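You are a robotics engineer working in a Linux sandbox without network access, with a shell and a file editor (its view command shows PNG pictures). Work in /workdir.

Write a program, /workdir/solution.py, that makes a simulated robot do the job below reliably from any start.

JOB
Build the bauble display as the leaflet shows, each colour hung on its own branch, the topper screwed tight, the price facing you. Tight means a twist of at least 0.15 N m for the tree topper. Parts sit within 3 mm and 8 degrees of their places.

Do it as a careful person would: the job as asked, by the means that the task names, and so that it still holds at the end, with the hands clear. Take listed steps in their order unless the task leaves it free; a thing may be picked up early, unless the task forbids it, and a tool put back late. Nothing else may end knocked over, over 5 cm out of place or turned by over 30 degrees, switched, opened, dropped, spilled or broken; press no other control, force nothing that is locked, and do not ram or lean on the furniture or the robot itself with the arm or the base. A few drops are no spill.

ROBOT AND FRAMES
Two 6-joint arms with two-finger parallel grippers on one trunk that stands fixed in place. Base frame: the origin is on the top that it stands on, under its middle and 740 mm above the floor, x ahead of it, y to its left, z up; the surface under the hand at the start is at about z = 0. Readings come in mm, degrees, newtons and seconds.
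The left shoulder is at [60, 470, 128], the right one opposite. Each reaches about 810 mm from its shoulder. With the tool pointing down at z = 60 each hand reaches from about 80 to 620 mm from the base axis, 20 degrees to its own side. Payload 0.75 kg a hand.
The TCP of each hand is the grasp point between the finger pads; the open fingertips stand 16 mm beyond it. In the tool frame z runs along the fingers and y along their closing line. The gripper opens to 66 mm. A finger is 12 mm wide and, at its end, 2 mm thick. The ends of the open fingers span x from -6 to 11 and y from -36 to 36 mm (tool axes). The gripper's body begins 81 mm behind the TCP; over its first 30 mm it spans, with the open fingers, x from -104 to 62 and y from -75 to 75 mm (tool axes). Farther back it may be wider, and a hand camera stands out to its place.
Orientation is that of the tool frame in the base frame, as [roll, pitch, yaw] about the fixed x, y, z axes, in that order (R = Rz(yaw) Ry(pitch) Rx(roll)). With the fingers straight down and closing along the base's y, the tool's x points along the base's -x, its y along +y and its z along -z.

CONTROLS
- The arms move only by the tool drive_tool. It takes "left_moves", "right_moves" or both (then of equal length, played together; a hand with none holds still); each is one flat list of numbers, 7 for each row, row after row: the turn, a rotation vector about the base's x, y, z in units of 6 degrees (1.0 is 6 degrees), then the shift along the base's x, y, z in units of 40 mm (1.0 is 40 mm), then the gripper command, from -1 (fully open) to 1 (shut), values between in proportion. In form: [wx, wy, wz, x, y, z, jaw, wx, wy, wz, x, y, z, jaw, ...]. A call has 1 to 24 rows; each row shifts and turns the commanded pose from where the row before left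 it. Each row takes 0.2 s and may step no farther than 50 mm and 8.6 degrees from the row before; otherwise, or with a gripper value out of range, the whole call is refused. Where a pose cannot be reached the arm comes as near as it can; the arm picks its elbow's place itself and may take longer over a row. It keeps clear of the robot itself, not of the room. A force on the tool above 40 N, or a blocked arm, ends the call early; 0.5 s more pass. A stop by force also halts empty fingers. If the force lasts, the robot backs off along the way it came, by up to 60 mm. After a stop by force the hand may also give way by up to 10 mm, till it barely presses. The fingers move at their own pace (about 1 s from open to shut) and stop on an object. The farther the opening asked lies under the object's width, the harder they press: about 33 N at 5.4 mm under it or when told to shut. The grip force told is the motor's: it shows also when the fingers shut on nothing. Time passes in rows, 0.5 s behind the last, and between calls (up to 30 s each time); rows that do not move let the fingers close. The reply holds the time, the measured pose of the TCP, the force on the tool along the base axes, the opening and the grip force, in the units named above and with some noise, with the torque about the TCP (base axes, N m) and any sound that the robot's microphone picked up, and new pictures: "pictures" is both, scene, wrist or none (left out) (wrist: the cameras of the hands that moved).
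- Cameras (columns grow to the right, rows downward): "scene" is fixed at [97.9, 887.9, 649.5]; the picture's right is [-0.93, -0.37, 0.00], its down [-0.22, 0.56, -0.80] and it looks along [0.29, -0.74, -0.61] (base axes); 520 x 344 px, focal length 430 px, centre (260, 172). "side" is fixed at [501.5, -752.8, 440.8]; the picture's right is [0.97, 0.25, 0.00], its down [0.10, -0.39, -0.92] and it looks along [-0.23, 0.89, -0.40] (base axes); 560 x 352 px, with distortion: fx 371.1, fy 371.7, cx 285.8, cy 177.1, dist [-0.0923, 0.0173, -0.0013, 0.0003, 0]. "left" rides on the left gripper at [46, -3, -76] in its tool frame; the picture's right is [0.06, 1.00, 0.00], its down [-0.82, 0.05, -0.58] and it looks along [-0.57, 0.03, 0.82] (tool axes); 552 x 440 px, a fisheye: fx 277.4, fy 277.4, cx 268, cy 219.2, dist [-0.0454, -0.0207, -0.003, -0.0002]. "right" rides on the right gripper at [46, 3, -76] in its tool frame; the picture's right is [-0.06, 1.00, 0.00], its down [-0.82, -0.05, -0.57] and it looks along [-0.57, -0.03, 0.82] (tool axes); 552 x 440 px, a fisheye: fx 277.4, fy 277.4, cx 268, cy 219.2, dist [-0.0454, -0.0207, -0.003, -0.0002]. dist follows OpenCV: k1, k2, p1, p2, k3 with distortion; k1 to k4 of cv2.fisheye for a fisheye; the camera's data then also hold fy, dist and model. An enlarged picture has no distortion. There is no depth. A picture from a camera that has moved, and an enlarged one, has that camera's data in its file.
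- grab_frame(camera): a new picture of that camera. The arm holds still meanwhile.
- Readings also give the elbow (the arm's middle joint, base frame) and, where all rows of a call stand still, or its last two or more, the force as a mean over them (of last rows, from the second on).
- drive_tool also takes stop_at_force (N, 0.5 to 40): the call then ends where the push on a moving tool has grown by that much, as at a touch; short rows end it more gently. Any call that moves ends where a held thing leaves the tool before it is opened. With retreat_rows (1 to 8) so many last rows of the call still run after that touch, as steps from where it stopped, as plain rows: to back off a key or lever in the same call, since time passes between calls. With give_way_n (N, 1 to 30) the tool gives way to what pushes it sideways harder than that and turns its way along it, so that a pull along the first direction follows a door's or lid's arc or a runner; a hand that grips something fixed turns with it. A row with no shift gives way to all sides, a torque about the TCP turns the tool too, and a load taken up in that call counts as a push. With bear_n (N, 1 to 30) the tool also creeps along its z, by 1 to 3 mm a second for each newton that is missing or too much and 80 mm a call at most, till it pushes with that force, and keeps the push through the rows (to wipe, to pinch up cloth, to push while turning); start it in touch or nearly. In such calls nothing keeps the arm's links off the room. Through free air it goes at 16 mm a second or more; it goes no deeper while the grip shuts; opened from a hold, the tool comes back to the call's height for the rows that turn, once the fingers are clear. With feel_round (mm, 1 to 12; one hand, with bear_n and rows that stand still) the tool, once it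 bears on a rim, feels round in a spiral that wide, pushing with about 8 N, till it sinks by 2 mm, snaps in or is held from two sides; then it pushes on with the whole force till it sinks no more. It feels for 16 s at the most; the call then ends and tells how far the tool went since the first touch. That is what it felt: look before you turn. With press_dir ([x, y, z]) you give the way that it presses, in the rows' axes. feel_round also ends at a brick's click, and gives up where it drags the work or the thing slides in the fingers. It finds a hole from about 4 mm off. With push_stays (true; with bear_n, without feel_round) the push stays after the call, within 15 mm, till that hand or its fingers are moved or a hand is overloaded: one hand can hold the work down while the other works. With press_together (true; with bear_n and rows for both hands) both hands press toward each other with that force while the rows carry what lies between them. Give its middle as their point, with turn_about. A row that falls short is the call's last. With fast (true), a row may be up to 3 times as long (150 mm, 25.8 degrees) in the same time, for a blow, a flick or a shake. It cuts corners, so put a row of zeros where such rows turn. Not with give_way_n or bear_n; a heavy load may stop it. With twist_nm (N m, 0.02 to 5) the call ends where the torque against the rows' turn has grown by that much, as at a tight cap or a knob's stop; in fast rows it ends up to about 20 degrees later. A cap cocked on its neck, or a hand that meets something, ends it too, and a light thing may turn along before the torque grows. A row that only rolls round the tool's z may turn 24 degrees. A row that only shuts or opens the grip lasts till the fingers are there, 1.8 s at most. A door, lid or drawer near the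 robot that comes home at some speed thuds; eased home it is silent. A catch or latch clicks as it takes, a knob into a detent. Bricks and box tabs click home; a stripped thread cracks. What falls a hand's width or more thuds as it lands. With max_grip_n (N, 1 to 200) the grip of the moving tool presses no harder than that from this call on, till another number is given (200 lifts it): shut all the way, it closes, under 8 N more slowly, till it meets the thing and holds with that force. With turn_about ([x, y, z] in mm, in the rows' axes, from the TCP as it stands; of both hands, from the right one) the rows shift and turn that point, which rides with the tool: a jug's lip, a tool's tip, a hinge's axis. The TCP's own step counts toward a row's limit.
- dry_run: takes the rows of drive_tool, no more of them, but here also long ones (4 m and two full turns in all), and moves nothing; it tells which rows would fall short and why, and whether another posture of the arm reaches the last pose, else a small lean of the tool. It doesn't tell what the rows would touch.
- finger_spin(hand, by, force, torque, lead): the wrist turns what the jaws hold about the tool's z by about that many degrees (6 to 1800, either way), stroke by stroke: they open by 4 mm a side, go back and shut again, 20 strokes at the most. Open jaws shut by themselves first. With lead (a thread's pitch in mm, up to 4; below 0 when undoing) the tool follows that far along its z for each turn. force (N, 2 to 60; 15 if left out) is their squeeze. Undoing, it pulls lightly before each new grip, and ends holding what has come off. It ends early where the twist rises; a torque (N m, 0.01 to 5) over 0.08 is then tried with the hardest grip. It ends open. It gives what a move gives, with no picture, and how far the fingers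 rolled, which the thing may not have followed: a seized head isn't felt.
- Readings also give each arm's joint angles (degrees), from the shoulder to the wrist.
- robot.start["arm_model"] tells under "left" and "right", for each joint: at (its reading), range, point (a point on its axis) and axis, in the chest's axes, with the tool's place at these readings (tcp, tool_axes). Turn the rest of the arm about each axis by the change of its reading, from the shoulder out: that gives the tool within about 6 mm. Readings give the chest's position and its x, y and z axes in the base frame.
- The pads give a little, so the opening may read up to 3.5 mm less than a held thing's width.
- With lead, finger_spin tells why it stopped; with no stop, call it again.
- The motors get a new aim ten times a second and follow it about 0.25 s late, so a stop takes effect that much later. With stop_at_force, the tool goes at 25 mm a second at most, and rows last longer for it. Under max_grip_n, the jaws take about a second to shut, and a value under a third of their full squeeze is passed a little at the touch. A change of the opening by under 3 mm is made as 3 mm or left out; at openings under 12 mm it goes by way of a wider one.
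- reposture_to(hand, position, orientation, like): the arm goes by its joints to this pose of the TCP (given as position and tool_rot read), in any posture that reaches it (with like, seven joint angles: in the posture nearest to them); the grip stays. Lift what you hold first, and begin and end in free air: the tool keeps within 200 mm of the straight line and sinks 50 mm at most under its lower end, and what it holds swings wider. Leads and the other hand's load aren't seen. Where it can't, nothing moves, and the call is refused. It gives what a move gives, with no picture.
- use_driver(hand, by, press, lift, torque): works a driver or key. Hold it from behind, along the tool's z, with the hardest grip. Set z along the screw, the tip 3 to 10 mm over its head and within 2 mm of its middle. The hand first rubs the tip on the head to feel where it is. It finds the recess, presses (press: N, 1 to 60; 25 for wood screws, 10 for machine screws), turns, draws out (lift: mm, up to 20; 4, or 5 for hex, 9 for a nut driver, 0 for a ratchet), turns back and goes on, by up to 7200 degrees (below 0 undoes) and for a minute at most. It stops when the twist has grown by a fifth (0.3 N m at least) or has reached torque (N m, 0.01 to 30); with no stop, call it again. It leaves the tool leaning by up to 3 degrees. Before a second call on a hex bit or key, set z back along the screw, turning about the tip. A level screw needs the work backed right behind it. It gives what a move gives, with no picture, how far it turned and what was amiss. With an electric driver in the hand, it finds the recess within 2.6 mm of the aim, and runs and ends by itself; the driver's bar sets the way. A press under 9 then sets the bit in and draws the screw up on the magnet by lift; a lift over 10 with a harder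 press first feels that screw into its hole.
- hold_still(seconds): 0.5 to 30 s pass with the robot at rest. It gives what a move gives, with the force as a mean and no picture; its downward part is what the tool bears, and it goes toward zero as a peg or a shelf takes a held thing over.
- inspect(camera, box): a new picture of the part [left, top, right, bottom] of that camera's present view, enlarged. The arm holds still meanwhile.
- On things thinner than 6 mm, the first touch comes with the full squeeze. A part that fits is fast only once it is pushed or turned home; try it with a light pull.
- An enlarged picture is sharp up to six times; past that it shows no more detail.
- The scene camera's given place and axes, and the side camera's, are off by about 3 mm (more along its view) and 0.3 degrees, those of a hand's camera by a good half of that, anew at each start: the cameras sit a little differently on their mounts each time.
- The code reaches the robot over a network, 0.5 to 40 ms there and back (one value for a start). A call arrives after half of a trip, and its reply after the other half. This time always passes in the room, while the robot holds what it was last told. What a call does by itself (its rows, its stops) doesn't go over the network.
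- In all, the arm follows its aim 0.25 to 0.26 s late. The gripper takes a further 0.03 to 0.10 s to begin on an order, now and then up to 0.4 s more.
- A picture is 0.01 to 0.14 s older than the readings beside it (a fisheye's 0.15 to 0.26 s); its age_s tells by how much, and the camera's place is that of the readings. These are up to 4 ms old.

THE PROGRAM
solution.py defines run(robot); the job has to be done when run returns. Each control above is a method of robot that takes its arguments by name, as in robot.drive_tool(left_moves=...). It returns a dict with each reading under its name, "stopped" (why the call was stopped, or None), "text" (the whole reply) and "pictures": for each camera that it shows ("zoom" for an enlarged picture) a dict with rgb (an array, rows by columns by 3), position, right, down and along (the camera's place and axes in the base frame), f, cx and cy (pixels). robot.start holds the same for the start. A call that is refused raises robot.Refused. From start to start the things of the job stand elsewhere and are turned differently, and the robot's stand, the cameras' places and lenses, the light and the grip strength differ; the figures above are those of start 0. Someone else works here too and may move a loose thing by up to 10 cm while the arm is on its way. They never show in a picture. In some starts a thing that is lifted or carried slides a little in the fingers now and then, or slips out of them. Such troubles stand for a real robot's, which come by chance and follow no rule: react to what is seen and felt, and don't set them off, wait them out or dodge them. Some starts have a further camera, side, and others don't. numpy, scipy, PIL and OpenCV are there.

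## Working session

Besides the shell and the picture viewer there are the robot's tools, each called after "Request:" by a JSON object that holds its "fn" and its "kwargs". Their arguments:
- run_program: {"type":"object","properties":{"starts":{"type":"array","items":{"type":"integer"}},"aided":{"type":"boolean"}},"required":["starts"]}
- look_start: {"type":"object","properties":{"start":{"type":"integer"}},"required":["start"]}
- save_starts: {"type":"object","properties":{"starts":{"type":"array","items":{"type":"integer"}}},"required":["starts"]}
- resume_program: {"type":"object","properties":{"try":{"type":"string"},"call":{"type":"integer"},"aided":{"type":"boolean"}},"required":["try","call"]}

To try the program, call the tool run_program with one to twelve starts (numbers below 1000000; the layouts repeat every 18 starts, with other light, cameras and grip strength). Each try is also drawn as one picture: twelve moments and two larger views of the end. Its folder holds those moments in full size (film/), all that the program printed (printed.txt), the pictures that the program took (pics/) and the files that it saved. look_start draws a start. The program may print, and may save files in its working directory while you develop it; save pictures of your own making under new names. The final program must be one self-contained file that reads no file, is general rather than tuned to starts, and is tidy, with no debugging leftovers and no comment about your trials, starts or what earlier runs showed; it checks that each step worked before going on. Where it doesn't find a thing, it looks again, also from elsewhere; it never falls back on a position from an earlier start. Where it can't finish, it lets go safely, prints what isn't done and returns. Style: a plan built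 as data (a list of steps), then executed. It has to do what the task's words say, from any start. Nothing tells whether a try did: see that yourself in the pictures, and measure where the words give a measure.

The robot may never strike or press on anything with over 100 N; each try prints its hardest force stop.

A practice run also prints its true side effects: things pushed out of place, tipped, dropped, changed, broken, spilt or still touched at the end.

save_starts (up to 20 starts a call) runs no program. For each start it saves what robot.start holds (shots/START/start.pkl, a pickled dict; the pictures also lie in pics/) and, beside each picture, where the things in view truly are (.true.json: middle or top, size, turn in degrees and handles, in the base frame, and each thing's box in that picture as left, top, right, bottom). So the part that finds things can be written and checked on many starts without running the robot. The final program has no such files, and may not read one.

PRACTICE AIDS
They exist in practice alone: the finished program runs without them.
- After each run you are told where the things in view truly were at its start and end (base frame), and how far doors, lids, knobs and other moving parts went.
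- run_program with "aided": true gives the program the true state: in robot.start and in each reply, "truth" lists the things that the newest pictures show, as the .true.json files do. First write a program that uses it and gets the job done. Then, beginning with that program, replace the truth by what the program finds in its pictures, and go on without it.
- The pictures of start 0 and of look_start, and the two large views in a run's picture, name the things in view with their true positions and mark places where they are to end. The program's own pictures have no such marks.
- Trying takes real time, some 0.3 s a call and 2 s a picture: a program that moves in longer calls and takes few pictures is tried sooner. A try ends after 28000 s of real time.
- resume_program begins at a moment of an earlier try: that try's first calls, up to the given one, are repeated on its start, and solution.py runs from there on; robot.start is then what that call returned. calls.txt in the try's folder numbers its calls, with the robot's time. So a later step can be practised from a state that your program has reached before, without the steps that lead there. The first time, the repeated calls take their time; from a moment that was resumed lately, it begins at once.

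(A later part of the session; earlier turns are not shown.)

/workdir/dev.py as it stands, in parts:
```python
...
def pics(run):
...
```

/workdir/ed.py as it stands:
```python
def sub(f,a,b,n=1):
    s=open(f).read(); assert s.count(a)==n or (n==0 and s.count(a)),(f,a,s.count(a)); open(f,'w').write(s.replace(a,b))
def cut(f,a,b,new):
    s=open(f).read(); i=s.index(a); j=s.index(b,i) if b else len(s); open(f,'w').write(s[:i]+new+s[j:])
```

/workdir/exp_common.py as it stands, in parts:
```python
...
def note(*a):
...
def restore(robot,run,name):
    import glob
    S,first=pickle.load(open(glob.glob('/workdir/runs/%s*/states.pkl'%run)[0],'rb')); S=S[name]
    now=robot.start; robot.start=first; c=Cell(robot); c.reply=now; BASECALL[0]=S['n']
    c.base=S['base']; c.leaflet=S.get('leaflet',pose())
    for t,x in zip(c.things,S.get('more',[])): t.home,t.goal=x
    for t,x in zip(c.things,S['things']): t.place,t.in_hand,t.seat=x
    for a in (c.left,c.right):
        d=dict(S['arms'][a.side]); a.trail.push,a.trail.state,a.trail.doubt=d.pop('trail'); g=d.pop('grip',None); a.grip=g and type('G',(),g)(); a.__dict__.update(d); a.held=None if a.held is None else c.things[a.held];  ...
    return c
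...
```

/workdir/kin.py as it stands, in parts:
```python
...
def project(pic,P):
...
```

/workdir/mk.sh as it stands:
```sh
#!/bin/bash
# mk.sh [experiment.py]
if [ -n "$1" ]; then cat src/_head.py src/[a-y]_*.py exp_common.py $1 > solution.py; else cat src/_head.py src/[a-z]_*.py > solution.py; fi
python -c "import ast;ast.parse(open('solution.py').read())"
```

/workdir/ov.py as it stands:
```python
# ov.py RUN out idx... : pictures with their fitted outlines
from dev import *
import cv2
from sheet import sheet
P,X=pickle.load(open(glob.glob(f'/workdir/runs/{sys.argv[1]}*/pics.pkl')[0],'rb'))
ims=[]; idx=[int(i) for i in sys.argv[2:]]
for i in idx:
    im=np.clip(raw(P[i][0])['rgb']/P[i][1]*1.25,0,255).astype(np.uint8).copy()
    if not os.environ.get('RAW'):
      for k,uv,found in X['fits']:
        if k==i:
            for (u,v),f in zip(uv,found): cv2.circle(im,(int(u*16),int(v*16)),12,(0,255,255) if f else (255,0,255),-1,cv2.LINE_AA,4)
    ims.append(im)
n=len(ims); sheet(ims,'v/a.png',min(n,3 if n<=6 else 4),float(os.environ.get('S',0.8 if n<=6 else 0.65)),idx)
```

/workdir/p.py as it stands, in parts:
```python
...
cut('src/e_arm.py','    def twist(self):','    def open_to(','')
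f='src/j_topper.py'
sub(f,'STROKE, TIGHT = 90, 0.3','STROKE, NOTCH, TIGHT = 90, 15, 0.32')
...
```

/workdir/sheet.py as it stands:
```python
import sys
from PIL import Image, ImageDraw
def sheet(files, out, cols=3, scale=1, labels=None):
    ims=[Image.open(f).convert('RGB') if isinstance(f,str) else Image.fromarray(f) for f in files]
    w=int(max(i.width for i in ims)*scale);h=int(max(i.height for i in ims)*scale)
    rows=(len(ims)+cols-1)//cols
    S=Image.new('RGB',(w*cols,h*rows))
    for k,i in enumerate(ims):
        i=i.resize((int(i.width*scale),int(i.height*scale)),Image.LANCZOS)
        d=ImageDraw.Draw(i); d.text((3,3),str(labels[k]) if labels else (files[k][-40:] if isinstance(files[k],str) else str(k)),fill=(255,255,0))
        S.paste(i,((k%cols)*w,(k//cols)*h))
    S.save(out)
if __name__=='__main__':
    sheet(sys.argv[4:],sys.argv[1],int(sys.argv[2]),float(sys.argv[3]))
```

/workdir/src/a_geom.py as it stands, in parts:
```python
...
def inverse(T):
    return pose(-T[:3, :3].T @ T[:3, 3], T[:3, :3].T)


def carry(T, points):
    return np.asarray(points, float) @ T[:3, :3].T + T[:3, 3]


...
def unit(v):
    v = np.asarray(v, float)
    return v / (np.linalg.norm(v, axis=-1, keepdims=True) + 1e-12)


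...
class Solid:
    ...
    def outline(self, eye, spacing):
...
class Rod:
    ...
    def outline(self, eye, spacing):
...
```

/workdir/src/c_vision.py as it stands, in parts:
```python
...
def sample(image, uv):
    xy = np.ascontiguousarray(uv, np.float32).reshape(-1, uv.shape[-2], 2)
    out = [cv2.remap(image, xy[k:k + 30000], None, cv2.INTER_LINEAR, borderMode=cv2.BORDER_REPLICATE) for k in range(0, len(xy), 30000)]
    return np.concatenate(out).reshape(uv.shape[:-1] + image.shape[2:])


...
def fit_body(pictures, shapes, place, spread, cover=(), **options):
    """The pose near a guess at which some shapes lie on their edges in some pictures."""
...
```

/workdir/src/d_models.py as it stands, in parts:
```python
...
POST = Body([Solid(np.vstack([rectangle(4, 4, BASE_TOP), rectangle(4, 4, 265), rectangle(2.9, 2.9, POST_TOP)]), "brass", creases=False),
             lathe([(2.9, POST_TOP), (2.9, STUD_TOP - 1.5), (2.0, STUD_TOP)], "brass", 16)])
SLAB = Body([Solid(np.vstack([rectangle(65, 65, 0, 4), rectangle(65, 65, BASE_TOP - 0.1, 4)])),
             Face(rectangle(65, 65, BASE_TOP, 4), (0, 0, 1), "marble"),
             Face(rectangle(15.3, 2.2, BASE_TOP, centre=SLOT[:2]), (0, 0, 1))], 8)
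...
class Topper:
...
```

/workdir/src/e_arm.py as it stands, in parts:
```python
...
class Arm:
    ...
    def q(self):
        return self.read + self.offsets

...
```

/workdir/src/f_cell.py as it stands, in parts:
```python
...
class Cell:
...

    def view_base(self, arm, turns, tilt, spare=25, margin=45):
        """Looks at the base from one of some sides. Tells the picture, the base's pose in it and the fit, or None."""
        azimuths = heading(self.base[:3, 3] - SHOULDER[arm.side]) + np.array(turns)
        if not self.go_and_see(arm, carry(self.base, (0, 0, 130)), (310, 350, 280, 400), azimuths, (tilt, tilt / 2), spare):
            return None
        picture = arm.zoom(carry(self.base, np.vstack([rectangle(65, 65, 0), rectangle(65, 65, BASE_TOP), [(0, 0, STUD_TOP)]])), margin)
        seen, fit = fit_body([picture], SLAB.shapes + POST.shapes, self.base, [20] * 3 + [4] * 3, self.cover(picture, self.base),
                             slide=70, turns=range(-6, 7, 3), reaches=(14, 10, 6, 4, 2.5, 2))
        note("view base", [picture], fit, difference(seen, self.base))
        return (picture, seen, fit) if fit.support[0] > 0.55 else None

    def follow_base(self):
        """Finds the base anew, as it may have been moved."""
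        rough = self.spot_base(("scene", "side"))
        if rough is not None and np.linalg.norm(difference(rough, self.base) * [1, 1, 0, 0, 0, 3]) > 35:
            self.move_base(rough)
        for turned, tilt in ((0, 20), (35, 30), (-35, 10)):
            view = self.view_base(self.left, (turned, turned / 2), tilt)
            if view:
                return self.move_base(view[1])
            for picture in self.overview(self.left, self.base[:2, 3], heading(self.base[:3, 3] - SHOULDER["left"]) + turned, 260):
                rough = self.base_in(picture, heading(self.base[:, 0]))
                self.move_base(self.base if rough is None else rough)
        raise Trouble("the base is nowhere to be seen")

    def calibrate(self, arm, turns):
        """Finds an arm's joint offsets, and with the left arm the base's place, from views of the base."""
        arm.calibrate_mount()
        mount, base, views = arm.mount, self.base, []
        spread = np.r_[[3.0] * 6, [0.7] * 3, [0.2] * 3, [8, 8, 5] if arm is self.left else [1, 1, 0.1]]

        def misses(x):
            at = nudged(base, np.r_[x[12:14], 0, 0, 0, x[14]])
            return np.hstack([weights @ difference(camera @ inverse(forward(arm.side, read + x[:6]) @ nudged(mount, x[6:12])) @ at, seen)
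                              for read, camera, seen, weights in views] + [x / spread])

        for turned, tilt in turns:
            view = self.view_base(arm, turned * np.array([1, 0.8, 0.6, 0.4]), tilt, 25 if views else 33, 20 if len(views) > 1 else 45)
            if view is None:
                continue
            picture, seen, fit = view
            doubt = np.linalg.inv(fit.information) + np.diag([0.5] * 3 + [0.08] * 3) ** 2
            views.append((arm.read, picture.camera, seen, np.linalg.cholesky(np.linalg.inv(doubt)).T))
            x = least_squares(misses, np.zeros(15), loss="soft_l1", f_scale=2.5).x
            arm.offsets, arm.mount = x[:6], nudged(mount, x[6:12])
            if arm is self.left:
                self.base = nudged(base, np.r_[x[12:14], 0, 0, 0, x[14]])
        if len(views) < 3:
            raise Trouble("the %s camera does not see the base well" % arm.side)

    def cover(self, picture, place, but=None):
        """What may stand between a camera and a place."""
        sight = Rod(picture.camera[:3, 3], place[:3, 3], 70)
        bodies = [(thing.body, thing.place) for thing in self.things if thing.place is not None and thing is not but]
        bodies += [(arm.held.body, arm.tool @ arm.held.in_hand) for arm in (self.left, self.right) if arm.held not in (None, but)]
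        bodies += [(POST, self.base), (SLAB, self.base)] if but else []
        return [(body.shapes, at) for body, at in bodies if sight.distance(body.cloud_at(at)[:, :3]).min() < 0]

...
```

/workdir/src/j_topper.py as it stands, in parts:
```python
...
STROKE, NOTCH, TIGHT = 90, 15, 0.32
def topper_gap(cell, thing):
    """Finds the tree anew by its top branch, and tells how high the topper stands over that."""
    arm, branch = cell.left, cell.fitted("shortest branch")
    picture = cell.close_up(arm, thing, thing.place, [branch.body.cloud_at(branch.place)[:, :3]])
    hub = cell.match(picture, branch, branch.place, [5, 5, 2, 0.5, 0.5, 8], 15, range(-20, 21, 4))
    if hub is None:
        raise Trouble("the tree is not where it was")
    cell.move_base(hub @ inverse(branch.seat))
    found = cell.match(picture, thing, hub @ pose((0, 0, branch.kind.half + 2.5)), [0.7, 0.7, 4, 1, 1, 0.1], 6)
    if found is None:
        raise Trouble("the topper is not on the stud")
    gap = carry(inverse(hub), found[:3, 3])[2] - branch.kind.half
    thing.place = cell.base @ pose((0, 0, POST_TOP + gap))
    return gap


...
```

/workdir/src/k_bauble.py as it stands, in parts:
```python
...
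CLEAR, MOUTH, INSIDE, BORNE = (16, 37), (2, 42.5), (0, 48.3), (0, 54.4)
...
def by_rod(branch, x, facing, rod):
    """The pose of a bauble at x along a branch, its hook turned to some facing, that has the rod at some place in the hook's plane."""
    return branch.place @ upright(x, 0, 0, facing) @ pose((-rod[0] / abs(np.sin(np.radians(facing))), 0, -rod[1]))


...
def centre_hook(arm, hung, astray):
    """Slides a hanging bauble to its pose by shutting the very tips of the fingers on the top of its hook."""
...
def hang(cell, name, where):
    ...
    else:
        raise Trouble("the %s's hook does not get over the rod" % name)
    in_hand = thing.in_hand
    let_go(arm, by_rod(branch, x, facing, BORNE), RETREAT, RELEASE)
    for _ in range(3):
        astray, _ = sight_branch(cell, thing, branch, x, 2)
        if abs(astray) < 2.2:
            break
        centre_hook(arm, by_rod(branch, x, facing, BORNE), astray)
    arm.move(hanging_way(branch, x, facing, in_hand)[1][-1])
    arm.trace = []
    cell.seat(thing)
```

View /workdir/runs/033_start16/film.png

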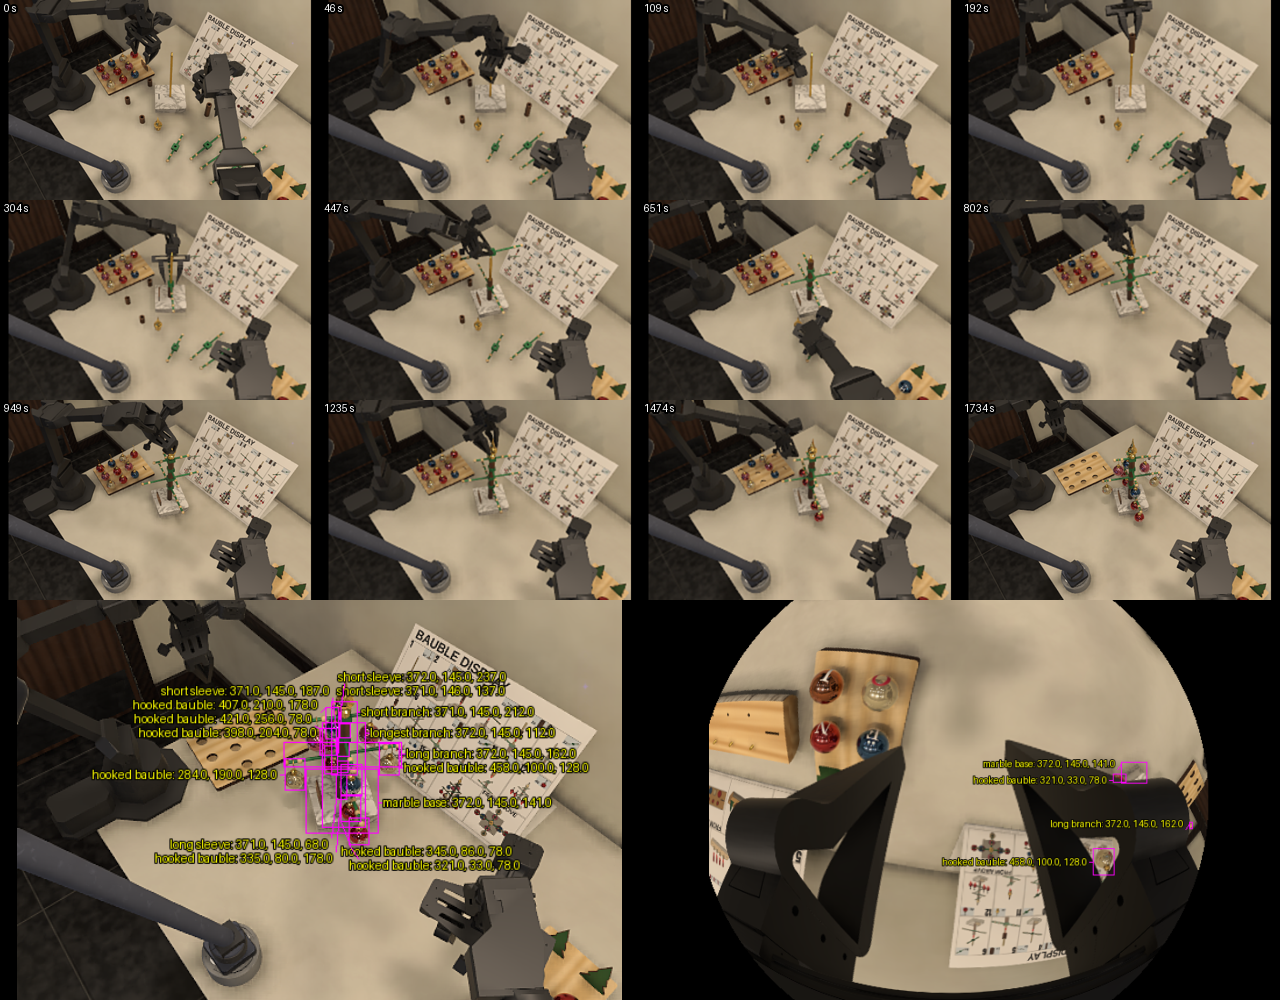

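```bash
cd /workdir; grep -E "TROUBLE|STOP|FOUND|MISS|TIGHT|turned|base in|view base|mark|stroke|gap" runs/033_start16/notes.txt | cut -c1-150
```

```text
218 turned [-11.3 -8.4 2.5 -0.6 0.1 26.7] 24.6
221 base in sup 0.87/68 [366.7 137.3] -112.0
225 view base pic4 sup 0.80/265 [-10.1 -8.3 0.4 -0.1 -0.3 -4.0]
225 == mark s4
261 == mark s5
318 == mark s6
357 == mark s7
414 == mark s8
450 == mark s9
506 == mark s10
544 gap 5.3
544 == mark s11
567 stroke [0.5 0.0 0.8 0.4 0.3 0.2] [-1.0 -0.6 0.0 -0.4 -0.4 0.8] 30.7
571 gap 4.3 [-1.7 -0.4 0.0 0.0 0.0 -0.1]
580 stroke [0.7 -0.2 0.7 1.1 -1.3 0.2] [0.9 1.6 0.1 -0.5 -0.4 0.6] 30.4
584 gap 4.0 [-0.1 0.1 0.0 0.0 0.0 -0.0]
593 stroke [0.8 -0.2 0.3 0.2 0.5 0.2] [1.1 1.1 -0.5 -0.5 -0.3 0.2] 30.4
597 gap 3.9 [0.0 0.2 0.0 0.0 0.0 0.0]
606 stroke [0.5 -0.7 0.4 0.1 0.1 -0.1] [0.8 1.3 -0.4 -0.4 -0.3 0.0] 30.4
610 gap 3.4 [-0.1 -0.6 0.0 0.0 0.0 0.1]
619 stroke [0.6 0.3 0.3 0.6 0.3 -0.2] [1.0 1.9 0.3 -0.3 -0.6 0.6] 30.4
623 gap 3.3 [0.2 0.2 0.0 0.0 0.0 -0.1]
632 stroke [0.9 0.2 0.3 0.8 0.4 0.1] [2.0 2.6 -0.6 -0.0 -0.3 0.4] 30.4
636 TROUBLE the topper is not on the stud
643 base in sup 0.76/68 [367.3 136.7] -112.7
647 view base pic67 sup 0.44/170 [0.1 0.9 7.4 -3.0 -1.1 -0.7]
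650 base in sup 0.46/68 [361.9 143.1] -112.0
653 view base pic69 sup 0.54/195 [-1.6 -0.6 0.8 -1.1 0.4 -0.3]
656 base in sup 0.82/68 [361.7 143.3] -111.3
659 view base pic71 sup 0.60/179 [0.4 -2.3 -2.0 -1.5 -1.0 -0.2]
681 stroke [0.0 0.5 0.8 0.6 0.3 0.3] [4.0 2.1 -0.2 -0.4 -0.4 1.1] 30.4
685 gap 2.4 [3.3 1.3 0.0 0.0 0.0 -3.4]
694 stroke [0.0 0.5 0.4 0.6 0.1 0.3] [0.7 0.3 0.5 -0.7 -0.6 0.3] 30.4
698 gap 2.3 [-0.1 0.1 0.0 0.0 0.0 -0.1]
707 stroke [0.2 0.8 0.6 0.4 0.4 0.1] [0.9 1.4 0.2 -0.5 -0.1 0.4] 30.4
711 gap 1.8 [-0.2 -0.1 0.0 0.0 0.0 -0.0]
720 stroke [-0.1 0.5 0.0 0.3 0.0 0.1] [1.7 2.0 0.3 -0.5 -0.1 0.7] 30.4
724 gap 1.5 [0.7 -0.1 0.0 0.0 0.0 -0.4]
733 stroke [0.1 0.4 0.5 0.6 -0.2 0.3] [0.7 0.6 -0.7 -0.9 -0.2 0.8] 30.4
737 gap 1.4 [-0.0 0.1 0.0 0.0 0.0 -0.0]
746 stroke [-0.3 0.4 0.3 -0.4 0.3 -2.7] [0.9 1.3 -0.4 -0.5 -0.1 0.2] 30.4
750 gap 1.0 [0.0 -0.2 0.0 0.0 0.0 -0.0]
759 stroke [-0.7 0.8 0.6 0.2 0.1 0.0] [1.8 2.3 0.8 -0.7 -0.5 0.5] 30.4
763 gap 0.8 [1.3 0.4 0.0 0.0 0.0 -0.6]
772 stroke [-0.7 0.5 0.5 0.3 0.3 0.3] [0.7 1.1 -0.3 -0.6 -0.3 0.3] 30.4
776 gap 0.5 [-0.1 -0.1 0.0 0.0 0.0 -0.0]
785 stroke [-0.3 0.2 0.1 0.7 -0.1 0.2] [0.6 1.1 -0.9 -0.7 -0.3 -0.1] 30.4
789 gap 0.2 [-0.3 -0.2 0.0 0.0 0.0 0.0]
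798 stroke [0.0 0.5 0.5 -0.2 -0.1 0.6] [1.1 2.7 0.5 -0.4 -0.4 0.4] 30.4
802 gap 0.1 [0.3 0.3 0.0 0.0 0.0 -2.2]
808 stroke [0.5 3.2 5.4] [0.0 1.2 2.0 -1.2 0.1 1.8] 30.4
812 gap 0.7 [1.0 -0.0 0.0 0.0 0.0 -0.3]
814 base in sup 0.84/68 [373.3 137.8] -117.4
817 view base pic85 sup 0.38/218 [1.3 -0.6 6.9 -4.4 -2.6 1.4]
820 base in sup 0.76/68 [367.9 144.5] -116.7
823 view base pic87 sup 0.50/210 [-3.3 -0.3 2.6 -0.5 0.5 0.2]
826 base in sup 0.76/68 [367.7 145.2] -116.1
829 view base pic89 sup 0.69/163 [0.6 -1.3 0.4 -0.2 -0.3 -0.2]
829 == mark s12
864 == mark s13
903 == mark s14
944 == mark s15
986 == mark s16
1025 == mark s17
1060 == mark s18
1094 == mark s19
1139 == mark s20
1175 == mark s21
1211 == mark s22
```

```bash
cd /workdir && grep -E "match topper" runs/033_start16/notes.txt | cut -c1-100 | tail -22; python ov.py 033_start16 63 64 67 69 85 89
```

```text
530 match topper pic56 sup 0.53/187 [0.3 -0.2 -1.1 2.0 2.0 -0.0]
533 match topper pic57 sup 0.60/191 [-0.3 0.2 0.2 0.7 1.1 0.0]
544 match topper pic58 sup 0.55/191 [-0.1 0.5 2.8 0.0 -0.1 -0.0]
549 match topper pic59 sup 0.52/198 [-0.4 0.2 3.0 -0.0 -0.0 0.0]
571 match topper pic60 sup 0.45/197 [0.1 -0.1 1.8 0.4 -0.1 0.0]
584 match topper pic61 sup 0.43/199 [0.1 -0.1 1.5 0.4 -0.2 0.0]
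597 match topper pic62 sup 0.37/197 [0.1 -0.0 1.4 0.4 -0.2 0.0]
610 match topper pic63 sup 0.40/197 [0.0 -0.2 0.9 -0.1 0.5 -0.0]
623 match topper pic64 sup 0.39/199 [0.2 -0.1 0.8 0.5 -0.2 0.0]
636 match topper pic65 sup 0.31/199 [0.2 -0.0 0.0 0.4 -0.1 0.0]
663 match topper pic72 sup 0.49/198 [-0.4 0.2 1.1 -0.0 0.0 0.0]
685 match topper pic73 sup 0.44/192 [0.2 -0.0 -0.1 0.5 -0.3 0.0]
698 match topper pic74 sup 0.37/199 [0.2 0.1 -0.2 0.3 -0.3 -0.0]
711 match topper pic75 sup 0.38/198 [0.1 -0.1 -0.7 0.1 0.4 -0.0]
724 match topper pic76 sup 0.36/203 [0.2 -0.2 -1.0 0.1 0.5 -0.0]
737 match topper pic77 sup 0.34/195 [0.4 -0.1 -1.1 0.5 -0.3 0.0]
750 match topper pic78 sup 0.40/198 [0.2 -0.2 -1.5 0.1 0.4 0.0]
763 match topper pic79 sup 0.37/199 [0.2 -0.2 -1.7 0.1 0.4 0.0]
776 match topper pic80 sup 0.36/198 [0.3 -0.2 -2.0 0.1 0.4 0.0]
789 match topper pic81 sup 0.38/192 [0.3 -0.3 -2.3 0.2 0.4 0.0]
802 match topper pic82 sup 0.36/172 [0.1 -0.3 -2.4 0.3 0.5 -0.0]
812 match topper pic83 sup 0.55/187 [-0.0 0.0 -1.8 -0.0 -0.1 0.0]
```

View /workdir/v/a.png

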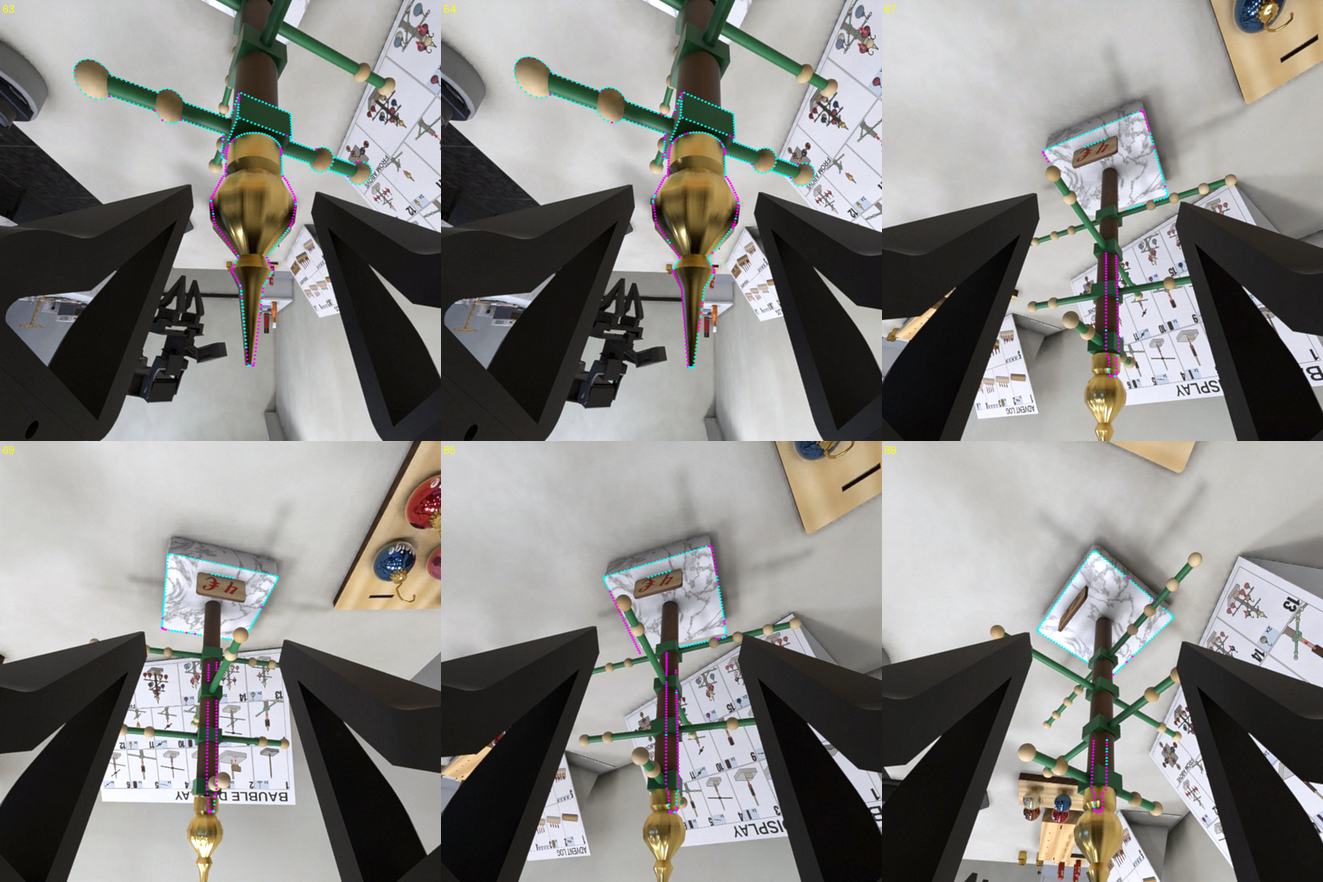

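```bash
cd /workdir && export OMP_NUM_THREADS=1 && cat > t42.py <<'E'
from off import *
from sheet import sheet
ims=[]
for run in ('033_start16','032_start4','032_start1'):
  P,X=pics(run)
  M=[m for m in X['matches'] if m[1]=='topper']
  for m in (M[2],M[-3]):
    pic=P[m[0]]; T=m[2]
    eye=carry(inverse(T),pic.camera[:3,3]); side=unit(np.cross([0,0,1],eye))
    rs=np.arange(-22,22,1/8); zs=np.arange(88,-6,-1/8)
    pts=rs[None,:,None]*side+zs[:,None,None]*np.array([0,0,1.])
    uv=pic.project(carry(inverse(pic.camera)@T,pts.reshape(-1,3))).reshape(len(zs),len(rs),2)
    im=np.clip(sample(pic.colour,uv)*1.3,0,255).astype(np.uint8).copy()
    for s in Topper.body.shapes:
        p=s.outline(eye,1.0)[0]
        n=unit(eye*[1,1,0]); t=(0-eye@n)/((p-eye)@n); q=eye+t[:,None]*(p-eye)
        for a,z in zip(q@side,q[:,2]): cv2.circle(im,(int((a+22)*8),int((88-z)*8)),1,(255,0,255),-1)
    ims.append(im); print(eye,np.degrees(np.arctan2(eye[2]-30,np.hypot(*eye[:2]))))
sheet(ims,'v/a.png',6,0.75,list(range(6)))
E
python t42.py
```

```text
[-73.1  23.3  73.4] 29.491340599858525
[ 35.7 -72.   71.7] 27.411608722807337
[-63.1  47.7  72.7] 28.39528030978729
[-5.7 78.2 72.9] 28.714987091797862Traceback (most recent call last):
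  File "/workdir/t42.py", line 7, in <module>
    for m in (M[2],M[-3]):
              ~^^^
IndexError: list index out of range
```

View /workdir/v/a.png

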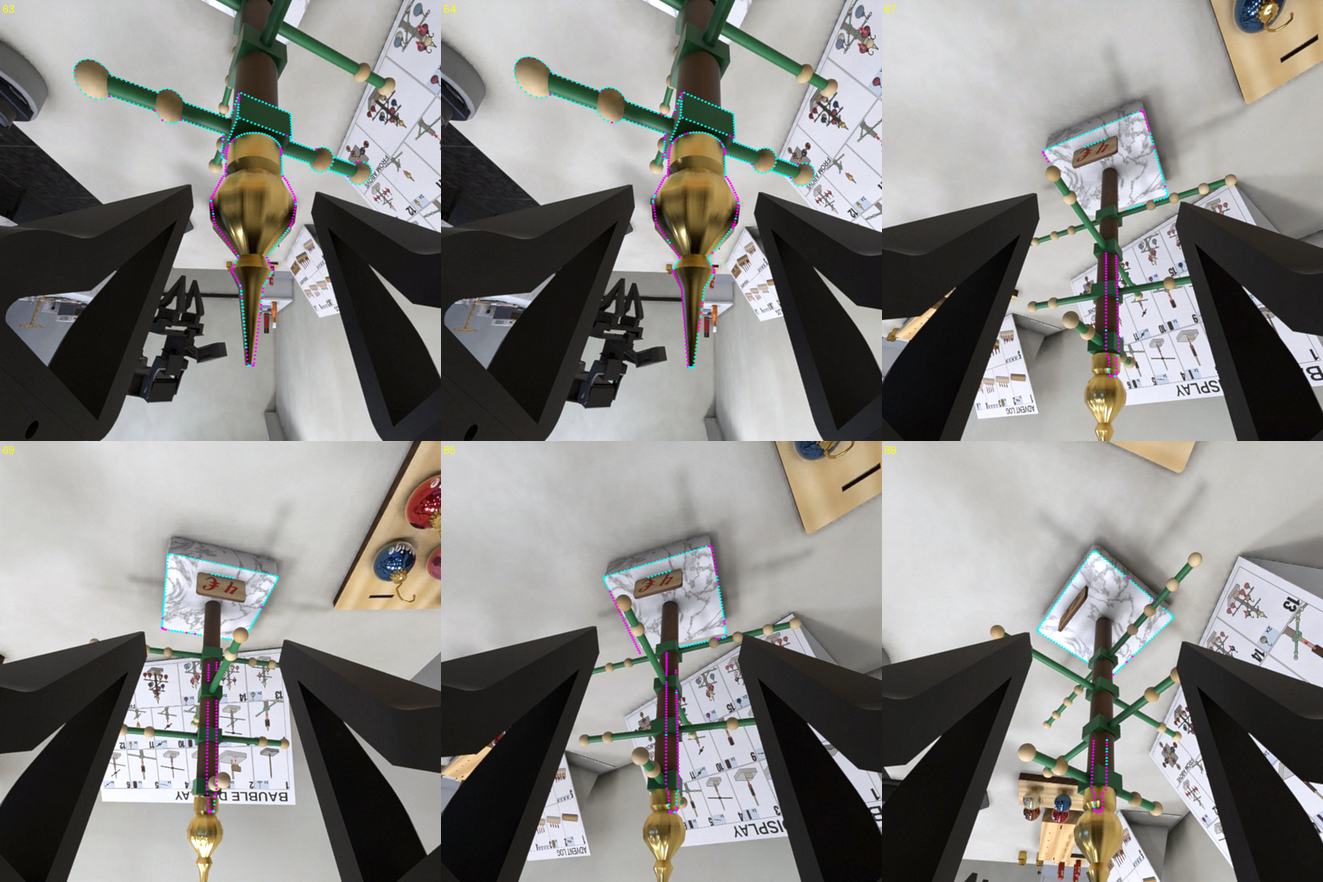

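```bash
cd /workdir && export OMP_NUM_THREADS=1 && sed -i 's/{run}\*\//{run}\//; s/{sys.argv\[1\]}\*\//{sys.argv[1]}\//' dev.py ov.py && sed -i "s#runs/%s\*/states#runs/%s/states#" off.py exp_common.py && python t42.py
```

```text
[-73.1  23.3  73.4] 29.491340599858525
[ 35.7 -72.   71.7] 27.411608722807337
[-63.1  47.7  72.7] 28.39528030978729
[-5.7 78.2 72.9] 28.714987091797862
[-64.1  50.9  76.4] 29.5296099921689
[  2.6 -84.6  75.2] 28.135672069280755
```

View /workdir/v/a.png

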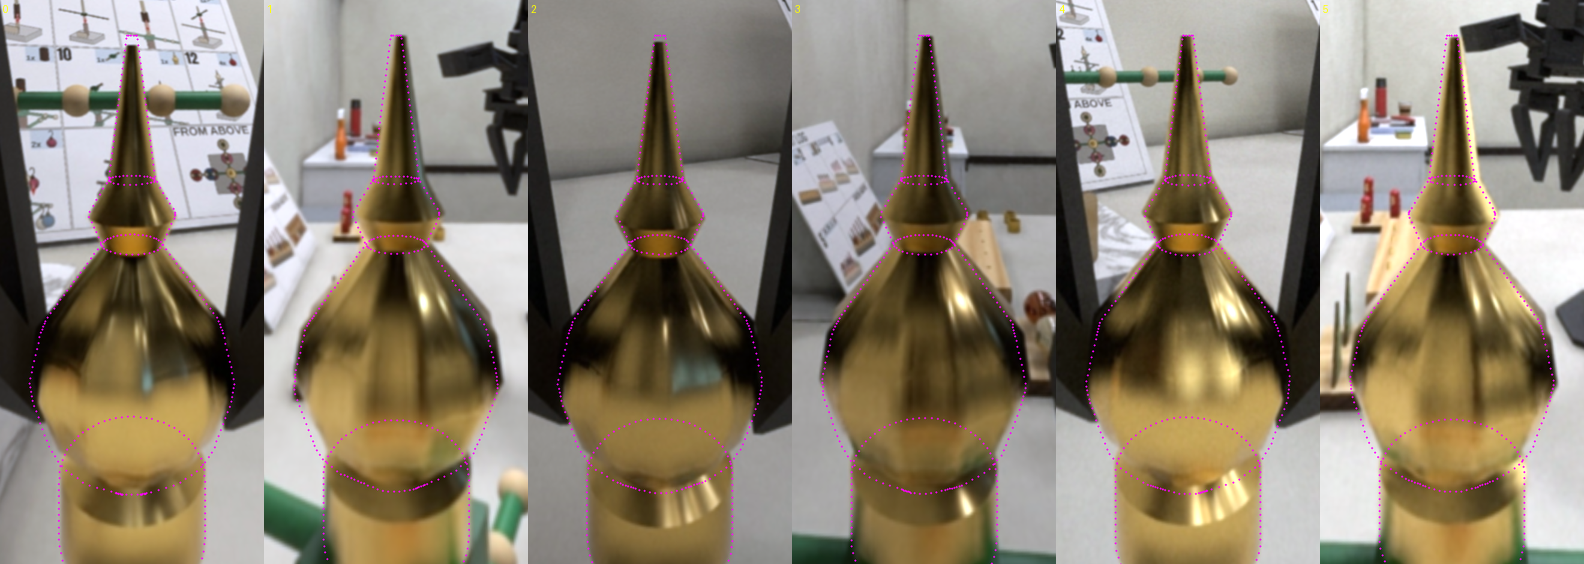

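```bash
cd /workdir && export OMP_NUM_THREADS=1 OPENBLAS_NUM_THREADS=1 && python - <<'E'
from ed import *
f='src/f_cell.py'
sub(f,"def view_base(self, arm, turns, tilt, spare=25, margin=45):","def view_base(self, arm, turns, tilt, spread, spare=25, margin=45):")
sub(f,'''        seen, fit = fit_body([picture], SLAB.shapes + POST.shapes, self.base, [20] * 3 + [4] * 3, self.cover(picture, self.base),
''','''        fitted = [(thing.body.shapes, thing.place) for thing in self.things if thing.seat is not None]
        seen, fit = fit_body([picture], SLAB.shapes + POST.shapes, self.base, spread, fitted,
''')
sub(f,"self.view_base(self.left, (turned, turned / 2), tilt)","self.view_base(self.left, (turned, turned / 2), tilt, [20, 20, 1.5, 0.3, 0.3, 6])")
sub(f,'''            view = self.view_base(arm, turned * np.array([1, 0.8, 0.6, 0.4]), tilt, 25 if views else 33, 20 if len(views) > 1 else 45)''',
'''            view = self.view_base(arm, turned * np.array([1, 0.8, 0.6, 0.4]), tilt, [20, 20, 20, 4, 4, 4],
                                  25 if views else 33, 20 if len(views) > 1 else 45)''')
sub(f,"for turned, tilt in ((0, 20), (35, 30), (-35, 10)):","for turned, tilt in ((-30, 10), (30, 30), (0, 20)):")
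sub('src/j_topper.py',"[0.7, 0.7, 4, 1, 1, 0.1], 6)","[0.7, 0.7, 4, 1, 1, 0.1], 6, least=0.38)")
f='src/k_bauble.py'
sub(f,'''        centre_hook(arm, by_rod(branch, x, facing, BORNE), astray)
''','''        note("CENTRE", astray)
        centre_hook(arm, by_rod(branch, x, facing, BORNE), astray)
''')
E
./mk.sh full.py; cat > nt.sh <<'E'
#!/bin/bash
for d in runs/$1*; do echo "== $d $(tail -1 $d/notes.txt | cut -c1-60)"; grep -E "TROUBLE|STOP|FOUND|MISS|TIGHT|CENTRE|turned" $d/notes.txt | cut -c1-140 | head -${2:-12}; done
E
chmod +x nt.sh
```

```text
(no output)
```

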